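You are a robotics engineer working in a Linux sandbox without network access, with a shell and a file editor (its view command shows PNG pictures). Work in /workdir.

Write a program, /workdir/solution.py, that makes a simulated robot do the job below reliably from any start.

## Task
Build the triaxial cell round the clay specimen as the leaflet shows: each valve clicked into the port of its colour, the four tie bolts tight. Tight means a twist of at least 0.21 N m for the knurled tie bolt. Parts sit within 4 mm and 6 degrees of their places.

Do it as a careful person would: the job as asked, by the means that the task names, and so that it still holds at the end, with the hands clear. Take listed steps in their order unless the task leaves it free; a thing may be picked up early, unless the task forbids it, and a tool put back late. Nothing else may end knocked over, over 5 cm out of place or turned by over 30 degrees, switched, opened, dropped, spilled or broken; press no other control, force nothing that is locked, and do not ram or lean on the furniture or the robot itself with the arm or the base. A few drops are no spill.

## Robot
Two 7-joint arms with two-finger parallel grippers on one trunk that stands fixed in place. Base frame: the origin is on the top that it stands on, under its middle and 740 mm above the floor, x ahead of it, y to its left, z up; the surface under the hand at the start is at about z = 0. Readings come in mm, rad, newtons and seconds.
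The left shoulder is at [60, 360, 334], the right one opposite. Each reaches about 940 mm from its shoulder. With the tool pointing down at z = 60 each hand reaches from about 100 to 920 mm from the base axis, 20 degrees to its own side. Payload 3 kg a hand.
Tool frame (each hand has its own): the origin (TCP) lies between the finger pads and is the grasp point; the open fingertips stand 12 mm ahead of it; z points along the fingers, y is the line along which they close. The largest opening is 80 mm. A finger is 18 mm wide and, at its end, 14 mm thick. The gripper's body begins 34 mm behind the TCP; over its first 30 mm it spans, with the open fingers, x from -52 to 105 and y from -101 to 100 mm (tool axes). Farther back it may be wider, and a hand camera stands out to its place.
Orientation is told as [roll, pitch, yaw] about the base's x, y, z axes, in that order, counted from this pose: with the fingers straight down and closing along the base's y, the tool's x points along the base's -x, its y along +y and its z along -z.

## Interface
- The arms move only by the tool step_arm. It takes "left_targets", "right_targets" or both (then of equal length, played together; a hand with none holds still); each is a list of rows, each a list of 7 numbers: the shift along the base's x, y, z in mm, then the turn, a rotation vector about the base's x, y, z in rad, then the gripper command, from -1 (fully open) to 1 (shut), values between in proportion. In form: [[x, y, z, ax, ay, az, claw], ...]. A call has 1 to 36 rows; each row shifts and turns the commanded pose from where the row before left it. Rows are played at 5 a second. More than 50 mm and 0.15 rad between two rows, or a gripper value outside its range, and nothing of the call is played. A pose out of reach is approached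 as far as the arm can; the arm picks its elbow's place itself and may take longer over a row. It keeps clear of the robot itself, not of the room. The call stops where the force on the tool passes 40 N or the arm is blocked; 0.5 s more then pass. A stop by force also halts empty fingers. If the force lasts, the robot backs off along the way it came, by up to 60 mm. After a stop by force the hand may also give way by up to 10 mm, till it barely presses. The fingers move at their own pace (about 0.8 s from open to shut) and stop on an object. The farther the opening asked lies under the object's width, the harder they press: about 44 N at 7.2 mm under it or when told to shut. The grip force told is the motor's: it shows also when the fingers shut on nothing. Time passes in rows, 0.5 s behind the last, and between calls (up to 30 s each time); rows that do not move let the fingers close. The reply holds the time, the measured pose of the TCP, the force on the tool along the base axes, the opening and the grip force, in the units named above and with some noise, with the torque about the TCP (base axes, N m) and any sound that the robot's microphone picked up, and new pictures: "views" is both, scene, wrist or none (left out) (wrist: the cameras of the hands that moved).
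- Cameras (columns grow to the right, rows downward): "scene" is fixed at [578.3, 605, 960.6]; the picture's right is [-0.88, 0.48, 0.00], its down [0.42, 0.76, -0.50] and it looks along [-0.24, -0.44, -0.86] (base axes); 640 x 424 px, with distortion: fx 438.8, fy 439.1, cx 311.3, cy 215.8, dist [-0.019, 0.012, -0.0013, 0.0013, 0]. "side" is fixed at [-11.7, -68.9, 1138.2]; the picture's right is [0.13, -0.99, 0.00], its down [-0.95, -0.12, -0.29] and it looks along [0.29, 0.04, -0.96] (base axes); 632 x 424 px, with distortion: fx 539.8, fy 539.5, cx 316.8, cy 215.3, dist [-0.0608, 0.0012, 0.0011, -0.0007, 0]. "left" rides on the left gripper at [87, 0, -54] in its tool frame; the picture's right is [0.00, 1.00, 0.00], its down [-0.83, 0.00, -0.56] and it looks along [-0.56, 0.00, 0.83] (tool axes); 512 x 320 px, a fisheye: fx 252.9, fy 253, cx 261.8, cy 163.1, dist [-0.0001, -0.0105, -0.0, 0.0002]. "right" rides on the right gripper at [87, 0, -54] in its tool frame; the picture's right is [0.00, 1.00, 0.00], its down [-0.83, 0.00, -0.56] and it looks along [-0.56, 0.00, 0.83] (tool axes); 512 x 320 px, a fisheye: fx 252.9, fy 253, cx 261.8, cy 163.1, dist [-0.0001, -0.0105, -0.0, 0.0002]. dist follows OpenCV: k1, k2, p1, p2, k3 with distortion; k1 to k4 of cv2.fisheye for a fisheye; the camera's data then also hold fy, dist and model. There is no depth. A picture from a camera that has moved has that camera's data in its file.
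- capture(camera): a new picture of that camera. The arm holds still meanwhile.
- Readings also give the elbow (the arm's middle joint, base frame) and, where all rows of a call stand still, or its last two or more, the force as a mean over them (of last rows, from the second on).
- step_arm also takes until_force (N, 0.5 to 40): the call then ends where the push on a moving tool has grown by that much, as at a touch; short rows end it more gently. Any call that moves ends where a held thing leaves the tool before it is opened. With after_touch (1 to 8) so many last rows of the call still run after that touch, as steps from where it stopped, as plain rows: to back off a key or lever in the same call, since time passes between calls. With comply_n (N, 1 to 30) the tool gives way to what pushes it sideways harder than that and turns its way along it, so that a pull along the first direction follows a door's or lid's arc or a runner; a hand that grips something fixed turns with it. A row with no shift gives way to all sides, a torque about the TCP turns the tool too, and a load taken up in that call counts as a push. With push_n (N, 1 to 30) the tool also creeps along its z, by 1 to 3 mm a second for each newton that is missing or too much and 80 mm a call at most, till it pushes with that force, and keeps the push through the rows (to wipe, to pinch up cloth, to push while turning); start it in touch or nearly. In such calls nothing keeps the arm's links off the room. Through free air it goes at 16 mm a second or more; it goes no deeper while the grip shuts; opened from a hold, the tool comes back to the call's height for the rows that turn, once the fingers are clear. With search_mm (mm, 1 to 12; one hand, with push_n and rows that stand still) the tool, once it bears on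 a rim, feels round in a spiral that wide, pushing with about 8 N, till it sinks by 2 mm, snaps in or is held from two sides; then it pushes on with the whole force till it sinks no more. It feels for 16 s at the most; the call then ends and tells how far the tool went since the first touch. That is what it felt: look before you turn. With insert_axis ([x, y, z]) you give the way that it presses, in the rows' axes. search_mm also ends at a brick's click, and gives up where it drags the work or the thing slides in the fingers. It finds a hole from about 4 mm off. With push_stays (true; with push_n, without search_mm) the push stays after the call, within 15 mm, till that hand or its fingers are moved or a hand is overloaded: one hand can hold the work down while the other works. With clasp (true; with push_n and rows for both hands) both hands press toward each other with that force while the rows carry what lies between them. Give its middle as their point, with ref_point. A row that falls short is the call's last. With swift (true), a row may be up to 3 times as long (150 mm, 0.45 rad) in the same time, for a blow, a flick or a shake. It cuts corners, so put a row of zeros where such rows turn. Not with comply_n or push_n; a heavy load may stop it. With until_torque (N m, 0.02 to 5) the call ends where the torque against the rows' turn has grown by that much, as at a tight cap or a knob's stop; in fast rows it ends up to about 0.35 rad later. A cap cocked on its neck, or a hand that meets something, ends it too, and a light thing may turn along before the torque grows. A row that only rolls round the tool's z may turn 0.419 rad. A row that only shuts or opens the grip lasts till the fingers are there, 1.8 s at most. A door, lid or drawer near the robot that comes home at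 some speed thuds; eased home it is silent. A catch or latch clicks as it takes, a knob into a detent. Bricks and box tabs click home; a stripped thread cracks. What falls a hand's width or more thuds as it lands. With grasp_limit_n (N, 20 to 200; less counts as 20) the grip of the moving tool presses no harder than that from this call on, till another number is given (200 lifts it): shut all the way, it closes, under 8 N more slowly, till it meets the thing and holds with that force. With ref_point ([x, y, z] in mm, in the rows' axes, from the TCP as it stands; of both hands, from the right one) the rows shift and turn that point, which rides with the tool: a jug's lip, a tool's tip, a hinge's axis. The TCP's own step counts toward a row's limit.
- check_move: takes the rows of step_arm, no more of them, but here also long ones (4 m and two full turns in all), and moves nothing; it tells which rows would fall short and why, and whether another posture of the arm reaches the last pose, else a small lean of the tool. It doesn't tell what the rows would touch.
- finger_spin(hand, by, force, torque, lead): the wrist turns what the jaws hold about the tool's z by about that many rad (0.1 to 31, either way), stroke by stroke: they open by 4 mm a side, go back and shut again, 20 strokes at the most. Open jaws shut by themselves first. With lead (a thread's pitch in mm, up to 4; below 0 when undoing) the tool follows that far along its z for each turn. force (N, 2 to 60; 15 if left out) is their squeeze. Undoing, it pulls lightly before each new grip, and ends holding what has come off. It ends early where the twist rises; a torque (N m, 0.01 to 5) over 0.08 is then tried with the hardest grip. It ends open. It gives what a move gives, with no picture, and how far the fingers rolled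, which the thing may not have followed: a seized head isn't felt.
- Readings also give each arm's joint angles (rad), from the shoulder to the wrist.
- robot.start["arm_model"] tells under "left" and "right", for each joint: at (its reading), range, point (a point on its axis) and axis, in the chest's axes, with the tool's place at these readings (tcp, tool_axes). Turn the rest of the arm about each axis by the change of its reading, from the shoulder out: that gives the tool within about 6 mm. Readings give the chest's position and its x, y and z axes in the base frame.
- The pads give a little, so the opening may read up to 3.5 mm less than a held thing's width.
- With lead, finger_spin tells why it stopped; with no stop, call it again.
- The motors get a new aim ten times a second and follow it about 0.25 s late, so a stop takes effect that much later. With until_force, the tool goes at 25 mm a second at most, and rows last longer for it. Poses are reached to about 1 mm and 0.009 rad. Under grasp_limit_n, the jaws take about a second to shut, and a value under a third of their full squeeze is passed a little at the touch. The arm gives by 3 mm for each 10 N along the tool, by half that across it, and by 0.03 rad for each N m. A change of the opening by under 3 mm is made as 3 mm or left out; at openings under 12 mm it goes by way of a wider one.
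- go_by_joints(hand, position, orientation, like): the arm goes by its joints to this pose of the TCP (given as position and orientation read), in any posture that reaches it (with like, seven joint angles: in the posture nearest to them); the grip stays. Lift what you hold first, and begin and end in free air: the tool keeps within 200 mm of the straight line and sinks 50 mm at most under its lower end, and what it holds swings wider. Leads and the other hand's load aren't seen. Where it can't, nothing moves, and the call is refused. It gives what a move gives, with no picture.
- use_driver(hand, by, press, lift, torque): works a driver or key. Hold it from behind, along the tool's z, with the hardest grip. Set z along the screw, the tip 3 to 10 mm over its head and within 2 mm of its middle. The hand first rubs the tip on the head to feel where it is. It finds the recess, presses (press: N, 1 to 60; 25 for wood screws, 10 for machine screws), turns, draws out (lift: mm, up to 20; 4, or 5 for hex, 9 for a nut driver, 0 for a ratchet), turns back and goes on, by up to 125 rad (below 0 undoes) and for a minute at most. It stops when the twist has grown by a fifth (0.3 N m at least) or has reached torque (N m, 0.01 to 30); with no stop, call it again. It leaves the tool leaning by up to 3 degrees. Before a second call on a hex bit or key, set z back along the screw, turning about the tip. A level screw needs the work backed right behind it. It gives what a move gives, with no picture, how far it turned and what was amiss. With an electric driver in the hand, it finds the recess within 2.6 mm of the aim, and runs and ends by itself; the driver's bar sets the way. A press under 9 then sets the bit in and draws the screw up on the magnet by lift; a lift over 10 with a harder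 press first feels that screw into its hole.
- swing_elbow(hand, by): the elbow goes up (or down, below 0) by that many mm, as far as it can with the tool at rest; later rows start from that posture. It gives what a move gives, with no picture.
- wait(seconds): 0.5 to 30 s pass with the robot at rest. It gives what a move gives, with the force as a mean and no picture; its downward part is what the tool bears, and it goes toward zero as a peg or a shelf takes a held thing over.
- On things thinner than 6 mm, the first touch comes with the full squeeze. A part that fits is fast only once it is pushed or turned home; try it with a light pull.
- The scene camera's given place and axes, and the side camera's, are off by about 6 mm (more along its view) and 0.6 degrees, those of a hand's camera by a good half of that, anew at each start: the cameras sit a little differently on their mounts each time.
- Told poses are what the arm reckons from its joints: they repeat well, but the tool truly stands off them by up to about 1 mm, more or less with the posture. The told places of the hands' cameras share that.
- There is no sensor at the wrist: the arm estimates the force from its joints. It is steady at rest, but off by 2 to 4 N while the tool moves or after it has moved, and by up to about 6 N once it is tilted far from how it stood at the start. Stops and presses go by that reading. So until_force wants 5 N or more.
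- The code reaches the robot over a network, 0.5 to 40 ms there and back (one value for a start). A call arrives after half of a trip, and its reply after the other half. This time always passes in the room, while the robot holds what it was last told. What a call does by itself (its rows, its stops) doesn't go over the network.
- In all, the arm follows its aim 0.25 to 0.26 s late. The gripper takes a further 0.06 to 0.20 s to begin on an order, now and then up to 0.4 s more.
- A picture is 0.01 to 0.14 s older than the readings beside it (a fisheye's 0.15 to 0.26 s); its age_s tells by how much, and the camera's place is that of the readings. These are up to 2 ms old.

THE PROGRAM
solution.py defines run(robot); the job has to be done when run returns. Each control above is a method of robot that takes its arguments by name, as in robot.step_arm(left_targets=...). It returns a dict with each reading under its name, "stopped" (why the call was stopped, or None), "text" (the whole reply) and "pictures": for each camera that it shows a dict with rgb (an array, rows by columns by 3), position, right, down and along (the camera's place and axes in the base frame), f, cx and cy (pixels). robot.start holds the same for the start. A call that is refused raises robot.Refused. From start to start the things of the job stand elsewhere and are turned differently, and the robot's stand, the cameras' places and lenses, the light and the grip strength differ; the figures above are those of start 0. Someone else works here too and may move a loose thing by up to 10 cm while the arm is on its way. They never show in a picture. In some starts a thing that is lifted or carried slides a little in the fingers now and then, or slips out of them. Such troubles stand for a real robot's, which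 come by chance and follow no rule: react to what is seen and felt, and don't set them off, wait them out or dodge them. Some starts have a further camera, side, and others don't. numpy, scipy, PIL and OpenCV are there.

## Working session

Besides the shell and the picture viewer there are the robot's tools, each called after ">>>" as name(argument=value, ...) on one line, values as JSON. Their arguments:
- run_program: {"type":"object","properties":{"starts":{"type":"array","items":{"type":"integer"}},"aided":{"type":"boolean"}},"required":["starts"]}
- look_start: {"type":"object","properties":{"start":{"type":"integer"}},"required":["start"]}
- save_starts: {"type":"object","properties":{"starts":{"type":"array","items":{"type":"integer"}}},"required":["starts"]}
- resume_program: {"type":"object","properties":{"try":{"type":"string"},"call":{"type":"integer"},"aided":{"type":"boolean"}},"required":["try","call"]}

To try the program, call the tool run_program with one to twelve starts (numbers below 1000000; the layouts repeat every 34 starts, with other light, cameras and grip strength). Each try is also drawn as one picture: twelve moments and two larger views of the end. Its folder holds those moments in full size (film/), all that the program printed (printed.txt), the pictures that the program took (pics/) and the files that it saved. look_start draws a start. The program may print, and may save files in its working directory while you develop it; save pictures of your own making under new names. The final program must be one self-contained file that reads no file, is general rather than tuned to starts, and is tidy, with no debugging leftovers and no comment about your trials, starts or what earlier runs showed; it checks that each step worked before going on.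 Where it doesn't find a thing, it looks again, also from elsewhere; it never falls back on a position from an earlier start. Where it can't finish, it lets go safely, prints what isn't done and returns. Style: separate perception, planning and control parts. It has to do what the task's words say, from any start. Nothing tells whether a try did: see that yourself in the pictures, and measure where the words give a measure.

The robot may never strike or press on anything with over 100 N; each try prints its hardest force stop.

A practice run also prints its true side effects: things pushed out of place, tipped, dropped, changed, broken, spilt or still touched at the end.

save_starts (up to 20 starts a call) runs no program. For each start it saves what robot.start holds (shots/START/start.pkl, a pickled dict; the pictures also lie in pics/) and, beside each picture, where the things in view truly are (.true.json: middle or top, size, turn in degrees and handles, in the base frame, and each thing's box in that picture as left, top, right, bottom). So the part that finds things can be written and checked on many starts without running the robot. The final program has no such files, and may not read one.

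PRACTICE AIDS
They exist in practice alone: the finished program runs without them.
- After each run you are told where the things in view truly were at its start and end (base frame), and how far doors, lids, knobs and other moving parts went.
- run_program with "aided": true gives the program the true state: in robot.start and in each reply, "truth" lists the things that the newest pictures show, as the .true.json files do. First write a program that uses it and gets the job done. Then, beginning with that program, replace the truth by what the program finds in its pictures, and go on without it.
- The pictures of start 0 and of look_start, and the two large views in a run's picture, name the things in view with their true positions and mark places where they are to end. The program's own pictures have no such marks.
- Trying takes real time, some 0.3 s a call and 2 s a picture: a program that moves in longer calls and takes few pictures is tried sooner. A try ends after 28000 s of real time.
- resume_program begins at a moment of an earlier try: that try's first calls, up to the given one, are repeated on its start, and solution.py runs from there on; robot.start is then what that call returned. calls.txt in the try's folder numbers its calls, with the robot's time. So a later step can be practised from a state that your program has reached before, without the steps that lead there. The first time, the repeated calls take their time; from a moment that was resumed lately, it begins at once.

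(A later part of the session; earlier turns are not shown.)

```bash
cd /workdir; cat src/g_moves.py
```

```text
# ============================================================================
# Planning: where a hand may go to look, to grasp and to put down
# ============================================================================

YAWS = np.radians(np.arange(-180, 180, 15))
FINE_YAWS = np.radians(np.arange(-180, 180, 10))
SURVEY_POINTS = [(470, 60), (130, 110), (250, 260), (480, 290), (480, 540), (230, 550)]
# Postures in which an arm points away from the table, with its broad shoulder turned either way.
PARKING = np.array([[-0.5, -0.48, -0.5, 2.24, -0.23, 1.33, 0.1], [-1.9, -0.02, 0.0, 2.0, 0.0, 1.25, 0.0]])
# How far a hand can tilt either way with its fingertips on the table.
LOW_TILTS = (-0.45, 0.8)


def standing(cost, pose):
    return Option(cost, [pose, pose], None)


def parking_posture(chain, now, point):
    """The posture that leaves the other hand most room above a point; of two that leave enough, the nearer."""
    links = chain.spheres(PARKING, np.zeros((0, 4)))[:, chain.link_of == 0]
    room = np.minimum(norm((links - point)[..., :2]).min(-1), 175)
    return PARKING[np.argmax(room - norm(PARKING - now))]


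def viewing_options(eye, point, distance, yaw=0.0, insist=0.3):
    """Tool poses that aim the hand's camera at a point, best of all from straight above."""
    options = []
    for turned, tilt, farther in itertools.product(YAWS[::2], (0.6, 0.45, 0.3), (0, 50, 120)):
        sight = Pose.tool(point, yaw + turned, tilt).R @ eye.mount([0, 0, distance + farther])
        cost = 3 * (0.6 - tilt) + insist * abs(turned) + farther / 200
        options.append(standing(cost, Pose.tool(point - sight, yaw + turned, tilt)))
    return options


def hovering_options(point, height, yaw):
    """Upright tool poses straight above a point, near that height and yaw."""
    return [standing(4 * abs(turned) + higher / 30, Pose.tool(vec(point[:2], height + higher), yaw + turned))
            for turned in (0, 0.3, -0.3, 0.6, -0.6) for higher in (0, 30, 60, 100, 150)]


# height and offset place the TCP on the part; width is what the jaws then read.
# A grip serves to "fit" the part, to "pass" it to the other hand, or only to "shift" it on the table.
Grip = namedtuple("Grip", "height offset opening force width release lean use", defaults=[0.0, "fit"])
GRIPS = {
    "valve": Grip(45, 0, 32, 200, 19, 28, 0.0),
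    "ring": Grip(13, 43, 22, 30, 6.8, 16, 0.15),
    "stone": Grip(13, 0, 52, 30, 36.5, 46, 0.0),
    "specimen": Grip(62, 0, 52, 20, 37.8, 48, 0.75),
    "cap": Grip(16, 0, 52, 30, 37.2, 48, 0.3),
    "chamber": Grip(134, 43, 22, 200, 7, 16, 0.3),
    "plate": Grip(35, 0, 48, 200, 32, 44, 0.3),
    "bolt": Grip(184, 0, 42, 200, 27.5, 38, 0.3),
    "piston": Grip(106, 0, 28, 200, 12, 22, 0.3),
    "anvil": Grip(16, 0, 40, 30, 25.6, 36, 0.45),
}
# A long part that lies or stands on its head is held low, so that the other hand can take its top.
LOW_GRIPS = {
    "valve": Grip(19, 0, 28, 200, 15, 28, use="pass"),
    "specimen": Grip(32, 0, 52, 20, 37.8, 48, use="pass"),
    "bolt": Grip(125, 0, 22, 200, 7.5, 20, use="pass"),
    "piston": Grip(58, 0, 26, 200, 11.5, 24, use="pass"),
}
# How far from its low grip a lying rod may also be taken.
ROD_SHIFTS = {"bolt": (0, 25, -25, -50, -75), "piston": (0, 18, -18, -33)}
HOVER = 60.0
FINGERTIP = 12.0


def from_above(cost, tool, lift=HOVER, note=None):
    return Option(cost, [tool, tool.shifted(lift * EZ)], note)


def tip_depth(tool):
    """How far below the TCP the fingertips' lowest corner is."""
    return FINGERTIP * abs(tool.axis[2]) + 9 * abs(tool.R[2, 0])


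def off_the_table(tool, level=0.0):
    """The pose drawn back along the fingers until their tips clear the table, or another level."""
    return tool.shifted(max(level + tip_depth(tool) + 1.5 - tool.p[2], 0) * tool.axis / tool.axis[2])


def grasps(name, pose):
    """The ways to grasp a part, whether it stands, lies or stands on its head."""
    kind, upness = kind_of(name), pose.axis[2]
    if upness > 0.8:
        in_cell = kind == "bolt" and pose.p[2] > DECK / 2
        return upright_grasps(pose, GRIPS[kind], 190 if in_cell else HOVER + 15)
    if kind in STUBBY:
        return tipping_grasps(kind, pose)
    if kind not in LOW_GRIPS:
        return []
    if upness < -0.8:
        return upright_grasps(pose, LOW_GRIPS[kind]._replace(height=LOW_GRIPS[kind].height - 4))
    return lying_grasps(kind, pose, bearing(pose.axis), LOW_GRIPS[kind])


def lying_grasps(kind, pose, yaw, low_grip):
    options = []
    for shift, askew, tilt in itertools.product(ROD_SHIFTS.get(kind, (0,)), (0, 0.2, -0.2), (0, 0.15, -0.15, 0.3, -0.3)):
        grip = low_grip._replace(height=low_grip.height + shift)
        tool = off_the_table(Pose.tool(pose(grip.height * EZ) + 5 * EZ, yaw + askew, tilt))
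        options.append(from_above(abs(shift) / 20 + 5 * abs(askew) + 10 * abs(tilt), tool, note=grip))
    return options


def righting_tilt(held):
    """The tilt in which a hand on the table holds its load most nearly upright."""
    return np.clip(np.arctan2(held.axis[0], -held.axis[2]), *LOW_TILTS)


def tipping_grasps(kind, pose):
    """Grasps of a short part, best of all those from which it can be turned farthest towards upright."""
    grip = GRIPS[kind]._replace(height=TURNED[kind][0][2] / 2, use="shift")
    level = lowest_point(solids_of({kind: pose}))
    yaws = YAWS if pose.axis[2] < -0.8 else bearing(pose.axis) + vec(0, np.pi)
    options = []
    for yaw, tilt in itertools.product(yaws, np.linspace(*LOW_TILTS, 8)):
        tool = off_the_table(backed_off(Pose.tool(middle_of(kind, pose), yaw, tilt), 4), level)
        gain = abs(righting_tilt(tool.inverse() * pose) - tilt)
        options.append(from_above(8 * (np.ptp(LOW_TILTS) - gain), tool, note=grip))
    return options


def upright_grasps(pose, grip, lift=HOVER + 15):
    tilts = np.arange(-5, 6) * 0.15
    lean = turn_onto(EZ, pose.axis * np.sign(pose.axis[2]))
    options = []
    for yaw, tilt, offset in itertools.product(YAWS, tilts[np.abs(tilts) < grip.lean + 0.01], sorted({grip.offset, -grip.offset})):
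        R = lean @ Pose.tool(pose.p, yaw, tilt).R
        tool = off_the_table(Pose(pose(grip.height * EZ) + offset * R[:, 1], R))
        options.append(from_above(8 * abs(tilt), tool, lift, grip))
    return options


def footprint(name, pose):
    """Points round a turned part as it is seen from above."""
    sections = TURNED[kind_of(name)]
    if abs(pose.axis[2]) > 0.8:
        return pose.p + circle(max(sections)[0], 0, 48)
    rim = [np.linspace([0, -r, z], [0, r, z], 21) for r, *ends in sections for z in ends]
    rim += [np.linspace([0, s * r, a], [0, s * r, b], 21) for r, a, b in sections for s in (1, -1)]
    return np.vstack(rim) @ [np.zeros(3), np.cross(EZ, pose.axis), pose.axis] + pose.p


def middle_of(name, pose):
    return pose(TURNED[kind_of(name)][-1][2] / 2 * EZ)


def pinches(name, pose):
    """Any grasps of a part that will do for taking it out of a tight corner."""
    kind, options = kind_of(name), grasps(name, pose)
    if kind == "valve" and abs(pose.axis[2]) < 0.8:
        options += lying_pinches(name, pose)
    elif kind in LOW_GRIPS and abs(pose.axis[2]) < 0.8:
        options += lying_grasps(kind, pose, bearing(-pose.axis), LOW_GRIPS[kind]._replace(use="shift"))
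    elif kind in ("stone", "specimen", *STUBBY) and pose.axis[2] > 0.8:
        touched = pose((TURNED[kind][0][2] - (12 if kind == "specimen" else 3.5)) * EZ)
        for yaw, tilt in itertools.product(YAWS, (-0.3, -0.45, -0.6, -0.75, 0.7, 0.85, 1.0)):
            tool = off_the_table(backed_off(Pose.tool(touched, yaw, tilt), 6))
            options.append(from_above(6 * abs(tilt), tool, HOVER, GRIPS[kind]._replace(use="shift")))
    return options


def lying_pinches(name, pose):
    """Grasps from side to side or from end to end, wherever the pads find faces that lie opposite each other."""
    rim, centre = footprint(name, pose), middle_of(name, pose)
    options = []
    for askew in FINE_YAWS:
        yaw = bearing(pose.axis) + askew
        ahead, aside = heading(yaw), heading(yaw + np.pi / 2)
        x, y = (rim - centre) @ ahead, (rim - centre) @ aside
        for middle in np.arange(x.min() + 2, x.max(), 2.0):
            pad, swept = np.abs(x - middle) < 8, np.abs(x - middle) < 11
            low, high = y[swept].min(), y[swept].max()
            first, second = x[pad & (y < y[pad].min() + 0.6)], x[pad & (y > y[pad].max() - 0.6)]
            skew = max(first.min() - second.max(), second.min() - first.max(), 0) / np.ptp(y[pad])
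            if (skew < 0.35 and np.ptp(y[pad]) > 40) or (abs(wrap(askew, np.pi)) < 0.55 and np.ptp(y[pad]) > 14):
                point = centre + middle * ahead + (low + high) / 2 * aside
                opening = 6 * np.ceil((high - low + 5) / 6)
                grip = Grip(dot(point - pose.p, pose.axis), 0, opening, 30, None, opening + 3, use="shift")
                cost = 5 * abs(wrap(askew, np.pi / 2)) + abs(middle - 2.5 * np.cos(askew)) / 8
                options += [from_above(cost + 6 * abs(tilt), off_the_table(Pose.tool(point, yaw, tilt)), HOVER, grip)
                            for tilt in (0, 0.3, -0.3, -0.47, 0.7, 0.85)]
    return options


def tightness(room, spots, radius):
    """How hard it would be to grasp a low part of that radius at each of some spots on the table."""
    tilts = (0.0, *LOW_TILTS)
    carried = np.vstack([room.chain.hand, finger_spheres(2 * radius + 12)])
    R = np.array([Pose.tool(EZ, yaw, tilt).R for yaw in YAWS[::2] for tilt in tilts])
    cost = np.minimum(crowding(ease(room.tool_gaps(spots[:, None] + 16 * EZ, R, carried), carried[:, 3])), 20)
    return np.sort(cost + 6 * np.abs(np.tile(tilts, len(R) // 3)))[:, :6].mean(1)


def finger_placings(name, pose, opening):
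    """Tool poses in which a face of one finger stands beside a low part, each with its cost and the way it faces."""
    centre = middle_of(name, pose) * [1, 1, 0]
    rim = footprint(name, pose) - centre
    for facing, side, tilt in itertools.product(range(len(FINE_YAWS)), (1, -1), np.arange(-4, 7) * 0.14):
        way, along = heading(FINE_YAWS[facing] + vec(0, np.pi / 2))
        x, y = rim @ along, rim @ way
        tool = backed_off(Pose.tool(centre, bearing(side * along), tilt), 8)
        for off, face, height in itertools.product(np.ptp(x) * vec(0, 0.25, -0.25), (opening / 2, -opening / 2 - 14),
                                                   (7, 13 if kind_of(name) == "valve" else 19)):
            shift = off * along + (y[np.abs(x - off) < 13].min() - 3 + face) * way + height * EZ
            yield abs(off) / 5 + 3 * abs(tilt) + height / 12, facing, off_the_table(tool.shifted(shift))


def shoves(room, name, pose, count=1200):
    """Ways to push a low part along the table with one finger of the open hand, to where there is more room."""
    if kind_of(name) not in ("valve", *STUBBY) or pose.p[2] > 25:
        return []
    grip, distances = Grip(0, 0, 80, 0, None, 80), vec(30, 50, 75)
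    carried = np.vstack([room.chain.hand, finger_spheres(grip.opening)])
    shifts = (heading(FINE_YAWS)[:, None] * distances[:, None]).reshape(-1, 3)
    ends = middle_of(name, pose) * [1, 1, 0] + shifts
    free = np.minimum.accumulate(room.gaps(ends + 12 * EZ, 14, room.solids + room.own).reshape(-1, 3), 1).ravel() > 0
    outcome = np.where(free, tightness(room, ends, 12) + norm(shifts) / 60, np.inf)
    placings = list(finger_placings(name, pose, grip.opening))
    p, R = map(np.array, zip(*((tool.p, tool.R) for *_, tool in placings)))
    crowded = crowding(ease(room.tool_gaps(p, R, carried), carried[:, 3]))
    options = []
    for k in np.argsort(crowded + [cost for cost, *_ in placings])[:min(count, np.isfinite(crowded).sum())]:
        cost, facing, start = placings[k]
        skews = angle_between(shifts, heading(FINE_YAWS[facing]))
        tried = np.flatnonzero(skews < 0.4)
        costs = cost + outcome[tried] + 3 * skews[tried]
        costs[ease(room.tool_gaps(start.p + shifts[tried], start.R, carried), carried[:, 3]) < 3] = np.inf
        if np.isfinite(costs.min()):
            end = start.shifted(shifts[tried[costs.argmin()]])
            options.append(Option(costs.min(), [end.shifted(HOVER * EZ), end, start, start.shifted(HOVER * EZ)], grip))
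    return options


def lowest_point(solids):
    return min(s.pose.p[2] - np.abs(s.pose.R[2]) @ s.half - s.rounding * norm(s.pose.R[2, :2]) for s in solids)


def open_spots(room, near, count=10):
    """Points on the table with room round them for a part and a hand, the most open and nearest first."""
    spots = grid(np.arange(120, 501, 20), np.arange(-440, 441, 20), 0)
    gaps = room.tool_gaps(spots, np.eye(3), np.array([[0, 0, 10, 10], [0, 0, 70, 45], [0, 0, 150, 80.0]]))
    cost = np.maximum(vec(50, 25, 40) - gaps, 0).sum(-1) / 8 + norm((spots - near)[:, :2]) / 120
    for _ in range(count):
        spot = spots[cost.argmin()]
        cost[norm(spots - spot) < 70] = np.inf
        yield spot


def laying_options(room, spot, name, held):
    """Ways to put a held part down on a spot of the table: upright, if it can stand and the hand can turn it so."""
    stands = kind_of(name) not in LOW_GRIPS or kind_of(name) == "specimen" and held.axis[2] < -0.7
    load, options = load_spheres(name, held), []
    for yaw in YAWS:
        tool = Pose.tool(spot, yaw, righting_tilt(held) if stands else 0.0)
        solids = solids_of({name: tool * held})
        lift = max(0.5 - lowest_point(solids), tip_depth(tool) + 1.5)
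        tool = tool.shifted(vec((spot - solids[0].pose.p)[:2], lift))
        clear = room.tool_gaps(tool.p, tool.R, load).min()
        if clear > 8:
            options.append(from_above(max(35 - clear, 0) / 5, tool))
    return options


def closed_on(tool, pose, grip):
    """Where a part lies in the tool frame once the jaws have shut on it and squared it."""
    held = tool.inverse() * pose
    point = held(grip.height * EZ)
    squared = turn_onto(held.axis, EY * np.sign(held.axis[1]) if abs(held.axis[1]) > 0.7 else unit(held.axis * [1, 0, 1]))
    point[1] = np.sign(point[1]) * grip.offset
    return Pose(point - squared @ held.axis * grip.height, squared @ held.R)


def aligned(tool, held, point, axis=EZ, square_to=None):
    """The pose near that tool pose which sets a held part on a point and along an axis.

    With square_to, its sides also come parallel to that yaw.
    """
    R = turn_onto(tool.R @ held.axis, axis) @ tool.R
    if square_to is not None:
        R = turn(EZ * wrap(square_to - bearing(R @ held.R[:, 0]), np.pi / 2)) @ R
    return Pose(point - R @ held.p, R)


def screwed(tool, angle):
    """The poses that an upright tool goes through as it turns clockwise by an angle, the last one first."""
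    return [tool.nudged(vec(0, 0, 0, 0, 0, -share * angle)) for share in ((1, 2 / 3, 1 / 3, 0) if angle else (0,))]


def setting_options(held, point, lift, square_to=None, twist=0.0):
    """Ways to set a held part on a point from above, and to turn it there by twist."""
    tools = [aligned(Pose.tool(point, yaw), held, point, EZ, square_to) for yaw in (YAWS if square_to is None else YAWS[::6])]
    return [Option(0, screwed(tool, twist) + [tool.shifted(lift * EZ)], None) for tool in tools]


def backed_off(tool, by=HOVER):
    return tool.shifted(-by * tool.axis)


def offering_options(held, height, side):
    """Ways for a hand on that side to hold a part out, top first, to the other hand."""
    options = []
    best_slope = np.clip(0.8 - 0.5 * np.arctan2(held.axis[2], -held.axis[0]), 0, 0.9)
    for x, y, z, yaw, slope in itertools.product((330, 250, 410), (0, -80, 80), (300, 380, 460), (0, 0.5, -0.5), (0, -0.3)):
        tool = Pose.tool([x, y, z], yaw - side * np.pi / 2, -best_slope - slope)
        axis = tool.R @ -EX
        tool = aligned(tool, held, tool.p - height * axis, axis)
        cost = abs(x - 330) / 150 + abs(y) / 150 + (z - 300) / 60 + abs(yaw) + abs(slope)
        options.append(Option(cost, [tool, backed_off(tool)], None))
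    return options


def taking_options(giver, part, grip):
    """Grasps, from its top, of a part that another tool holds low."""
    closing = unit(giver.R[:, 1] - part.axis * dot(giver.R[:, 1], part.axis))
    options = []
    for y, tilt in itertools.product((closing, -closing), (0, 0.2, -0.2, 0.4, -0.4)):
        tool = Pose(part(grip.height * EZ), turn(tilt * y) @ np.array([np.cross(y, -part.axis), y, -part.axis]).T)
        options.append(Option(3 - 3 * dot(tool.R[:, 0], giver.axis) + 15 * abs(tilt), [tool, backed_off(tool)], grip))
    return options


def axes_at(tool, held):
    """Directions across the jaws, along their closing and up the load, as rows."""
    up = tool.R @ held.axis
    return np.array([np.cross(tool.R[:, 1], up), tool.R[:, 1], up])


def swung(pose, pivot, point, by):
    """The pose turned about a pivot, so that a point which rides with it is shifted by that much."""
    R = turn_onto(point - pivot, point + by - pivot)
    return Pose(pivot + R @ (pose.p - pivot), R @ pose.R)


def likeliest_spot(misses, spread, catch=1.0):
    """Where to try next for a hole that lies within spread (x, y) of nought and was missed at those spots."""
    spots = grid(*np.outer(spread, np.linspace(-4, 4, 33)), 0)[:, :2]
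    belief = np.exp(-norm(spots / spread) ** 1.5)
    for miss in misses:
        belief *= 0.03 + ramp(norm(spots - miss), 0.6 * catch, 1.4 * catch)
    return spots[(ramp(cdist(spots, spots), 1.4 * catch, 0.6 * catch) @ belief).argmax()]


Stroke = namedtuple("Stroke", "angle opening")


def winding_options(head, angles):
    """Ways to come down on a bolt's head and to turn it by strokes."""
    options = []
    for yaw, angle in itertools.product(YAWS[::2], angles):
        way = screwed(Pose.tool(head, yaw), angle) + [Pose.tool(head + 45 * EZ, yaw)]
        options.append(Option(1.5 * (max(angles) - angle), way, Stroke(angle, GRIPS["bolt"].release)))
    return options
```

```bash
cd /workdir; cat src/h_ctrl.py src/f_plan.py
```

```text
# ============================================================================
# Control
# ============================================================================

class Trouble(Exception):
    """A step did not go as planned; it can be tried again."""


class Arm:
    """One arm with its gripper and camera."""

    OPEN = 80.0

    def __init__(self, rig, hand):
        self.rig, self.robot, self.hand = rig, rig.robot, hand
        self.chain = Chain(rig.robot.start, hand)
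        self.eye = Eye()
        if hand in rig.robot.start["pictures"]:
            self.eye.note(self.pose, rig.robot.start["pictures"][hand])
        self.asked_opening = self.OPEN
        self.load = self.held = self.grip = None
        self.way_out = None
        self.shunned = []

    def reading(self, name):
        return np.array(self.rig.reply[f"{self.hand}_{name}"], float)

    @property
    def q(self):
        return self.reading("joint angles")

    @property
    def pose(self):
        return Pose(self.reading("position"), Rotation.from_euler("xyz", self.reading("orientation")).as_matrix() @ TOOL_DOWN)

    @property
    def opening(self):
        return float(self.reading("width"))

    @property
    def force(self):
        return self.reading("wrist_force")

    @property
    def holds(self):
        return self.load is not None and self.asked_opening == 0 and self.opening > 0.45 * self.grip.width

    def carried(self, opening=None, load=True):
        """Spheres round all that rides with the tool."""
        parts = [self.chain.hand, finger_spheres(self.opening if opening is None else opening)]
        if load and self.load:
            parts.append(load_spheres(self.load, self.held))
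        return np.vstack(parts)

    def spheres(self, q=None, load=True):
        """Spheres round the whole arm, as it stands or in posture q."""
        carried = self.carried(load=load)
        centres = self.chain.spheres(self.q if q is None else q, carried)
        return np.c_[centres, vec(self.chain.links[:, 3], carried[:, 3])]

    def call(self, control, **arguments):
        try:
            self.rig.reply = getattr(self.robot, control)(**arguments)
        except self.robot.Refused as refusal:
            raise Trouble(f"{control} was refused: {refusal}") from None
        self.rig.sounds += [line for line in self.rig.reply["text"].splitlines() if line.startswith("heard")]
        return self.rig.reply

    def play(self, twists, **options):
        """Plays rows; returns why they were stopped, or None."""
        rows = [[*map(float, twist), 1 - 2 * self.asked_opening / self.OPEN] for twist in twists]
        for first in range(0, len(rows), 36):
            reply = self.call("step_arm", **{f"{self.hand}_targets": rows[first:first + 36]}, **options)
            if reply["stopped"]:
                return reply["stopped"]
        return None

    def shift(self, twist, speed, **options):
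        count = int(np.ceil(max(norm(twist[:3]) / (speed / 5), norm(twist[3:]) / 0.1, 1)))
        return self.play([twist / count] * count, **options)

    def glide(self, pose, speed=100.0, **options):
        """A straight move that is meant to meet nothing.  After a push, the first try falls short."""
        for _ in range(2):
            stopped = self.shift(self.pose.twist_to(pose), speed, **options)
            if stopped:
                raise Trouble(f"the {self.hand} hand was stopped: {stopped}")
            if norm(self.pose.p - pose.p) < 5:
                return
        raise Trouble(f"the {self.hand} hand does not get there")

    def way_to(self, pose, along=0.0):
        """The shift that a point that far up the load, or else the TCP, has to make to get to a tool pose."""
        point = self.held(along * EZ) if self.load else np.zeros(3)
        return pose(point) - self.pose(point)

    def settle(self, pose, within=0.7, along=0.0):
        """Trims the tool's pose, which a single move reaches to about 1 mm."""
        for _ in range(3):
            way = self.way_to(pose, along)
            if norm(self.pose.twist_to(pose)[3:]) > 0.011:
                self.glide(pose, 40)
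            elif norm(way) > within:
                self.glide(self.pose.shifted(way), 40)

    def feel(self, by, force=6.0, speed=10.0):
        """Moves until the tool is pushed back with that force; tells whether it was."""
        return self.shift(vec(by, 0, 0, 0), speed, until_force=force) is not None

    def set_opening(self, opening, force=None):
        self.asked_opening = float(np.clip(opening, 0, self.OPEN))
        self.play([np.zeros(6)], **({} if force is None else {"grasp_limit_n": force}))

    def starts_thread(self, angle):
        """Presses a screw down and gives it a first turn; tells by a light pull whether it is fast now."""
        start = self.pose
        self.shift(vec(2 * start.axis, 0, 0, 0), 10)
        self.roll(angle, 0.3)
        self.shift(vec(-5 * start.axis, 0, 0, 0), 10)
        return self.pose.p[2] < start.p[2] + 1.3

    def roll(self, angle, step=0.4, **options):
        """Turns about the tool's own axis, clockwise as seen from the wrist."""
        count = int(np.ceil(abs(angle) / step))
        return self.play([vec(0, 0, 0, self.pose.axis * angle / count)] * count, **options)

    def rolled_since(self, pose):
        """How far the upright tool has turned clockwise from that pose."""
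        return (pose.yaw - self.pose.yaw + 0.3) % (2 * np.pi) - 0.3

    def wind(self, angle, step):
        """Turns what the jaws hold, unless it resists; returns how far it went and whether it did resist."""
        start = self.pose
        stopped = self.roll(angle, step, until_torque=0.3)
        if stopped and "torque" not in stopped:
            raise Trouble(f"the {self.hand} hand was stopped in a turn: {stopped}")
        return self.rolled_since(start), stopped is not None

    def rest(self, seconds=0.5):
        self.call("wait", seconds=seconds)

    def go_to_posture(self, q, halvings=4):
        """A straight joint move.  One that is refused is made in halves, a short one by rows."""
        pose = self.chain.pose(q)
        try:
            reply = self.call("go_by_joints", hand=self.hand, position=pose.p.tolist(),
                              orientation=Rotation.from_matrix(pose.R @ TOOL_DOWN).as_euler("xyz").tolist(),
                              like=self.chain.to_ask_for(q).tolist())
        except Trouble:
            if np.abs(q - self.q).max() < 0.12:
                return self.glide(pose)
            if not halvings:
                raise
            self.go_to_posture((self.q + q) / 2, halvings - 1)
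            return self.go_to_posture(q, halvings - 1)
        if reply["stopped"]:
            raise Trouble(f"the {self.hand} arm was stopped on its way: {reply['stopped']}")

    def distance_from(self, q):
        """How far any part of the arm is from where it would be in posture q."""
        here, there = self.chain.spheres(np.array([self.q, q]), self.chain.hand)
        return norm(here - there).max()


class Rig:
    """Both arms, and what is known of the things around them."""

    def __init__(self, robot):
        self.robot, self.reply = robot, robot.start
        self.arms = {hand: Arm(self, hand) for hand in ("left", "right")}
        self.things = {}
        self.sounds = []
        self.rng = np.random.default_rng(0)

    def other(self, arm):
        return self.arms["right" if arm.hand == "left" else "left"]

    def room(self, arm, without=(), other_q=None):
        other = self.other(arm)
        spheres = other.spheres(other_q, other.load not in without)
        return Room(arm.chain, other.chain, spheres, solids_of(self.things, without), arm.shunned)

    def look(self, arm):
        """A picture from an arm's camera, taken at rest."""
        arm.rest()
        picture = self.robot.capture(camera=arm.hand)["pictures"][arm.hand]
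        arm.eye.note(arm.pose, picture)
        links = arm.spheres()[np.flatnonzero(arm.chain.link_of < 4)]
        view = View(picture, arm.eye, arm.opening, np.vstack([links, self.other(arm).spheres(load=False)]))
        return view.behind(MAST + [s for a in self.arms.values() for s in robot_solids(a.chain)])

    def travel(self, arm, goal):
        """Takes an arm to a posture through free air."""
        for _ in range(4):
            if arm.distance_from(goal) < 3:
                return
            path = Router(self.room(arm), arm.q, goal, arm.carried(), arm.load is not None, self.rng).route()
            if path is None:
                raise Trouble(f"no way for the {arm.hand} arm")
            for leg in [leg for a, b in zip([arm.q] + path, path) for leg in legs(arm.chain, a, b)]:
                arm.go_to_posture(leg)
                if arm.distance_from(leg) > 30:
                    break
            else:
                return
        raise Trouble(f"the {arm.hand} arm does not take the planned posture")


def load_spheres(name, held):
    """Spheres round a part that the tool holds at the pose held."""
    kind = kind_of(name)
    if kind == "plate":
        parts = [beads([x, -46, 10], [x, 46, 10], 14, 1.3) for x in (-46, -15, 15, 46)]
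    elif kind == "ring":
        parts = [np.c_[circle(43, 2.5, 16), np.full(16, 4.5)]]
    elif kind == "chamber":
        parts = [beads([0, 0, 46], [0, 0, 94], 48), np.c_[circle(38, 9, 16), np.full(16, 10)]]
    else:
        parts = []
        for radius, bottom, top in TURNED[kind]:
            if top - bottom >= 2 * radius:
                parts.append(beads([0, 0, bottom + radius], [0, 0, top - radius], radius * 1.2, 1.5))
            else:
                half = (top - bottom) / 2
                parts.append(np.c_[circle(radius - half, bottom + half, 8), np.full(8, half + 1)])
    spheres = np.vstack(parts)
    return np.c_[held(spheres[:, :3]), spheres[:, 3]]


def robot_solids(chain):
    """The foot and column that an arm stands on."""
    foot = Pose([*chain.shoulder[:2], 0])
    shapes = [Solid.cylinder(72, 0, 80), Solid.cylinder(60, 0, 300), Solid.block((-160, 15), (-95, 95), (0, 18)),
              Solid.block((-145, 15), (-72, 72), (0, 85)), Solid.block((-115, 10), (-60, 60), (0, 120))]
    return [s.at(foot) for s in shapes]


def keep_out(chain):
    """Spheres round an arm's foot, which the robot does not let a hand enter."""
    return np.array([vec(chain.shoulder[:2], z, 103) for z in (73, 102, 131)])


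MAST = [Solid.cylinder(46, 0, 85), Solid.block((-118, 74), (-30, 30), (80, 110)),
        Solid.cylinder(21, 0, 1000).at(Pose([-4, 0, 100], turn(-EY * 0.212)))]


class Room:
    """Tells how near one arm comes to everything else.  Gaps are capped at FAR."""

    FAR = 60.0
    LINK_MARGIN = 18.0

    def __init__(self, chain, other, other_spheres, solids, shunned):
        self.chain, self.shunned = chain, shunned
        self.own = robot_solids(chain)
        self.solids = solids + MAST + robot_solids(other)
        self.other = np.vstack([other_spheres, beads(other.shoulder * [1, 1, 0.2], other.shoulder, 56, 1.2)])
        self.other[self.other[:, 3] > 40, 3] += self.LINK_MARGIN
        self.feet = [keep_out(chain), keep_out(other)]

    def gaps(self, centres, radii, solids):
        """Each sphere's distance from the solids."""
        gaps = np.full(centres.shape[:-1], self.FAR)
        radii = np.broadcast_to(radii, gaps.shape)
        low, high = (np.moveaxis(centres, -1, 0) + sign * (radii + self.FAR) for sign in (-1, 1))
        lowest, highest = low.reshape(3, -1).min(1, initial=np.inf), high.reshape(3, -1).max(1, initial=-np.inf)
        for solid in solids:
            extent = np.abs(solid.pose.R) @ (solid.half + solid.rounding * vec(1, 1, 0))
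            first, last = solid.pose.p - extent, solid.pose.p + extent
            if (lowest < last).all() and (highest > first).all():
                near = (low[2] < last[2]) & (low[0] < last[0]) & (high[0] > first[0]) & (low[1] < last[1]) & (high[1] > first[1])
                gaps[near] = np.minimum(gaps[near], solid.distance(centres[near]) - radii[near])
        return gaps

    def from_spheres(self, centres, radii, groups):
        """Each sphere's distance from groups of other spheres."""
        gaps = np.full(centres.shape[:-1], self.FAR)
        radii = np.broadcast_to(radii, gaps.shape)
        for group in groups:
            where, size = group[:, :3], group[:, 3]
            low, high = (where - size[:, None]).min(0) - self.FAR, (where + size[:, None]).max(0) + self.FAR
            near = ((centres + radii[..., None] > low) & (centres - radii[..., None] < high)).all(-1)
            if near.any():
                gaps[near] = np.minimum(gaps[near], (cdist(centres[near], where) - size).min(1) - radii[near])
        return gaps

    def tool_gaps(self, p, R, carried):
        """Gaps (..., n) of the carried spheres at tool poses, whatever the posture."""
        centres = carried[:, :3] @ np.swapaxes(R, -1, -2) + p[..., None, :]
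        return np.minimum(self.gaps(centres, carried[:, 3], self.solids + self.own),
                          2 * self.from_spheres(centres, carried[:, 3], self.feet))

    def arm_gaps(self, q, carried):
        """Gaps (..., n) of the links' spheres, then of the carried ones."""
        chain = self.chain
        centres = chain.spheres(q, carried)
        radii = vec(chain.links[:, 3], carried[:, 3])
        link = vec(chain.link_of, np.full(len(carried), 6))
        gaps = np.minimum(self.gaps(centres, radii, self.solids), self.from_spheres(centres, radii, [self.other]))
        gaps = np.minimum(gaps, 2 * self.from_spheres(centres, radii, self.feet))
        gaps[..., link == 0] = np.maximum(gaps[..., link == 0], self.FAR)
        outer, far = link >= 3, (link >= 4) & (radii > 12)
        gaps[..., outer] = np.minimum(gaps[..., outer], self.gaps(centres[..., outer, :], radii[outer], self.own))
        for k in np.flatnonzero(link <= 2):
            apart = norm(centres[..., far, :] - centres[..., k, None, :]) - radii[far] - radii[k]
            gaps[..., far] = np.minimum(gaps[..., far], apart + 10)
        lifted = np.flatnonzero(radii > 8)
        gaps[..., lifted] = np.minimum(gaps[..., lifted], centres[..., lifted, 2] - radii[lifted])
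        return gaps, centres[..., 2] - radii


def ease(gaps, radii):
    """One figure for a set of gaps, in which fingers need less room than links.

    15 is comfortable and 3 is the least that will do.
    """
    return (gaps * np.interp(radii, [5, 12, 25, 45], [3.5, 1.5, 1.3, 0.6])).min(-1)


def crowding(clearance):
    return np.where(clearance < 3, np.inf, np.maximum(18 - clearance, 0) ** 2 / 25)


def between(way, count):
    """Positions and rotations at count steps along each leg of a way of poses."""
    p, R = [way[0].p], [way[0].R]
    share = np.arange(1, count + 1)[:, None] / count
    for a, b in zip(way, way[1:]):
        twist = a.twist_to(b)
        p.extend(a.p + share * twist[:3])
        R.extend(turn(share * twist[3:]) @ a.R)
    return np.array(p), np.array(R)


# A way is a list of tool poses joined by straight moves.  It is entered at its last pose.
Option = namedtuple("Option", "cost way note")
Plan = namedtuple("Plan", "cost hand option entry inner")


def follow(room, q, p, R, carried):
    """Costs of running through the poses (n, steps) from postures q, and the last postures."""
    chain = room.chain
    radii = vec(chain.links[:, 3], carried[:, 3])
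    cost, worst = np.zeros(len(q)), np.full(len(q), np.inf)
    q = q.copy()
    for k in range(p.shape[1]):
        live = np.flatnonzero(np.isfinite(cost))
        moved = chain.track(q[live], p[live, k], R[live, k])
        slack = chain.slack(moved)
        sound = (slack > 0.04) & (np.abs(moved - q[live]).max(-1) < 0.6) & (moved[:, 3] > 0.62)
        sound &= norm(chain.forward(moved)[0] - p[live, k]) < 1.5
        q[live] = moved
        worst[live] = np.minimum(worst[live], ease(room.arm_gaps(moved, carried)[0], radii))
        strain = 25 * np.maximum(0.3 - slack, 0) ** 2 + 6 * np.maximum(1.0 - moved[:, 3], 0) ** 2
        cost[live] = np.where(sound & (worst[live] >= 3), np.maximum(cost[live], strain), np.inf)
    return cost + crowding(worst), q


def same_pose(pose, p, R):
    return (norm(p - pose.p) < 12) & (np.abs(R - pose.R).max((-1, -2)) < 0.12)


def best_ways(room, hand, options, carried, now, steps=4, enough=3):
    """The cheapest options with postures for them, best first."""
    chain = room.chain
    if not options:
        return []
    p, R = map(np.array, zip(*(between(o.way, steps) for o in options)))
    own_cost = np.array([o.cost for o in options])
    bound = own_cost + crowding(ease(room.tool_gaps(p, R, carried), carried[:, 3]).min(-1))
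    order = [k for k in np.argsort(bound, kind="stable") if np.isfinite(bound[k])]
    plans = []
    for first in range(0, len(order), 12):
        batch = np.array(order[first:first + 12])
        if len(plans) >= enough and plans[0].cost < bound[batch[0]] + 1.5:
            break
        which, inner = chain.postures(p[batch, 0], R[batch, 0])
        keep = chain.slack(inner) > 0.04
        which, inner = batch[which[keep]], inner[keep]
        if not len(inner):
            continue
        cost, entry = follow(room, inner, p[which], R[which], carried)
        middle = (chain.low + chain.high) / 2
        cost += own_cost[which] + 0.25 * np.abs(entry - now).max(-1) + 0.1 * norm(entry - now)
        cost += 0.15 * ((inner - middle)[:, [0, 2, 4]] ** 2).sum(-1)
        for posture in room.shunned:
            cost += 8 * (np.minimum(norm(entry - posture), norm(inner - posture)) < 0.7)
            cost += 4 * same_pose(chain.pose(posture), p[which], R[which]).any(-1)
        for k in np.unique(which):
            best = min(np.flatnonzero(which == k), key=cost.__getitem__)
            if np.isfinite(cost[best]):
                plans.append(Plan(cost[best], hand, options[k], entry[best], inner[best]))
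        plans.sort(key=lambda plan: plan.cost)
    return plans


class Router:
    """Finds postures that lead from one posture to another by straight joint moves.

    The tool keeps well away from everything where it can, and near upright if asked.
    """

    # Tries, gap to keep, height to keep and lean allowed, from generous to tight.
    STAGES = ((40, 35, 160, 0.35), (80, 25, 120, 0.7), (500, 15, 60, 1.5))

    def __init__(self, room, start, goal, carried, upright, rng):
        self.room, self.chain, self.carried, self.upright, self.rng = room, room.chain, carried, upright, rng
        self.ends = np.array([start, goal])
        self.end_gaps, self.end_heights = (np.min(v, -1) for v in room.arm_gaps(self.ends, carried))
        self.end_lean = self.lean(self.ends).max()

    def lean(self, q):
        return angle_between(self.chain.forward(q)[1][..., 2], -EZ)

    def advance(self, a, b, stage):
        """The farthest posture that is come to on the way from a to b."""
        _, margin, floor, lean = stage
        q = np.linspace(a, b, int(np.abs(b - a).max() / 0.04) + 3)
        gaps, heights = self.room.arm_gaps(q, self.carried)
        away = np.abs(q[:, None] - self.ends).max(-1)
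        fits = gaps.min(-1) >= np.minimum(margin, (self.end_gaps - 2 + 50 * away).min(-1))
        fits &= heights.min(-1) >= np.minimum(floor, (self.end_heights - 8 + 120 * away).min(-1))
        fits &= self.lean(q) < self.end_lean + lean + (0 if self.upright else 0.6)
        return b if fits.all() else q[max(fits.argmin() - 3, 0)]

    def sample(self, near):
        """A random posture, mostly with the tool higher and more upright than in posture near."""
        rng, chain = self.rng, self.chain
        q = near + rng.normal(0, rng.uniform(0.1, 0.7), 7)
        if rng.uniform() < 0.7:
            raised = chain.forward(near)[0] + vec(rng.normal(0, 70, 2), rng.uniform(0, 250))
            for share in (0.25, 0.5, 1.0):
                p, R = chain.forward(q)
                q = chain.track(q, p + share * (raised - p), turn(share * np.cross(R[:, 2], -EZ)) @ R, 1)
        return np.clip(q, chain.low + 0.08, chain.high - 0.08)

    def connect(self, stage):
        """Grows a tree of paths from either end until the two meet."""
        trees = [[[end]] for end in self.ends]

        def nearest(tree, q):
            return min(tree, key=lambda path: norm(path[-1] - q))

        grown = trees[0][0]
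        for k in range(stage[0]):
            met = nearest(trees[1 - k % 2], grown[-1])
            if self.advance(grown[-1], met[-1], stage) is met[-1]:
                return grown + met[::-1] if k % 2 == 0 else met + grown[::-1]
            tree = trees[1 - k % 2]
            pool = tree if self.rng.uniform() < 0.7 else trees[k % 2]
            target = self.sample(pool[self.rng.integers(len(pool))][-1])
            grown = nearest(tree, target)
            step = self.advance(grown[-1], target, stage)
            if norm(step - grown[-1]) > 0.1:
                grown = grown + [step]
                tree.append(grown)
        return None

    def shortened(self, path, stage):
        """The path without needless corners, and with the others cut as far as they can be."""
        k = 1
        while k < len(path) - 1:
            before, corner, after = path[k - 1:k + 2]
            middle = (before + after) / 2
            for share in (1.0, 0.7, 0.4, 0.0):
                cut = corner + share * (middle - corner)
                if self.advance(before, cut, stage) is cut and self.advance(cut, after, stage) is after:
                    break
            path[k:k + 1] = [] if share == 1.0 else [cut]
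            k += share != 1.0
        return path

    def route(self):
        """The postures after the start, or None."""
        for stage in self.STAGES:
            path = self.connect(stage)
            if path:
                return self.shortened(self.shortened(path, stage), stage)[1:]
        return None


def legs(chain, start, goal):
    """A straight joint move, cut into pieces in which the tool goes nearly straight."""
    p = chain.forward(np.linspace(start, goal, 9))[0]
    bulge = norm(p - np.linspace(p[0], p[-1], 9)).max()
    if bulge < 90 and p[:, 2].min() > min(p[0, 2], p[-1, 2]) - 25 and np.abs(goal - start)[:6].max() < 1.6:
        return [goal]
    middle = (start + goal) / 2
    return legs(chain, start, middle) + legs(chain, middle, goal)
```

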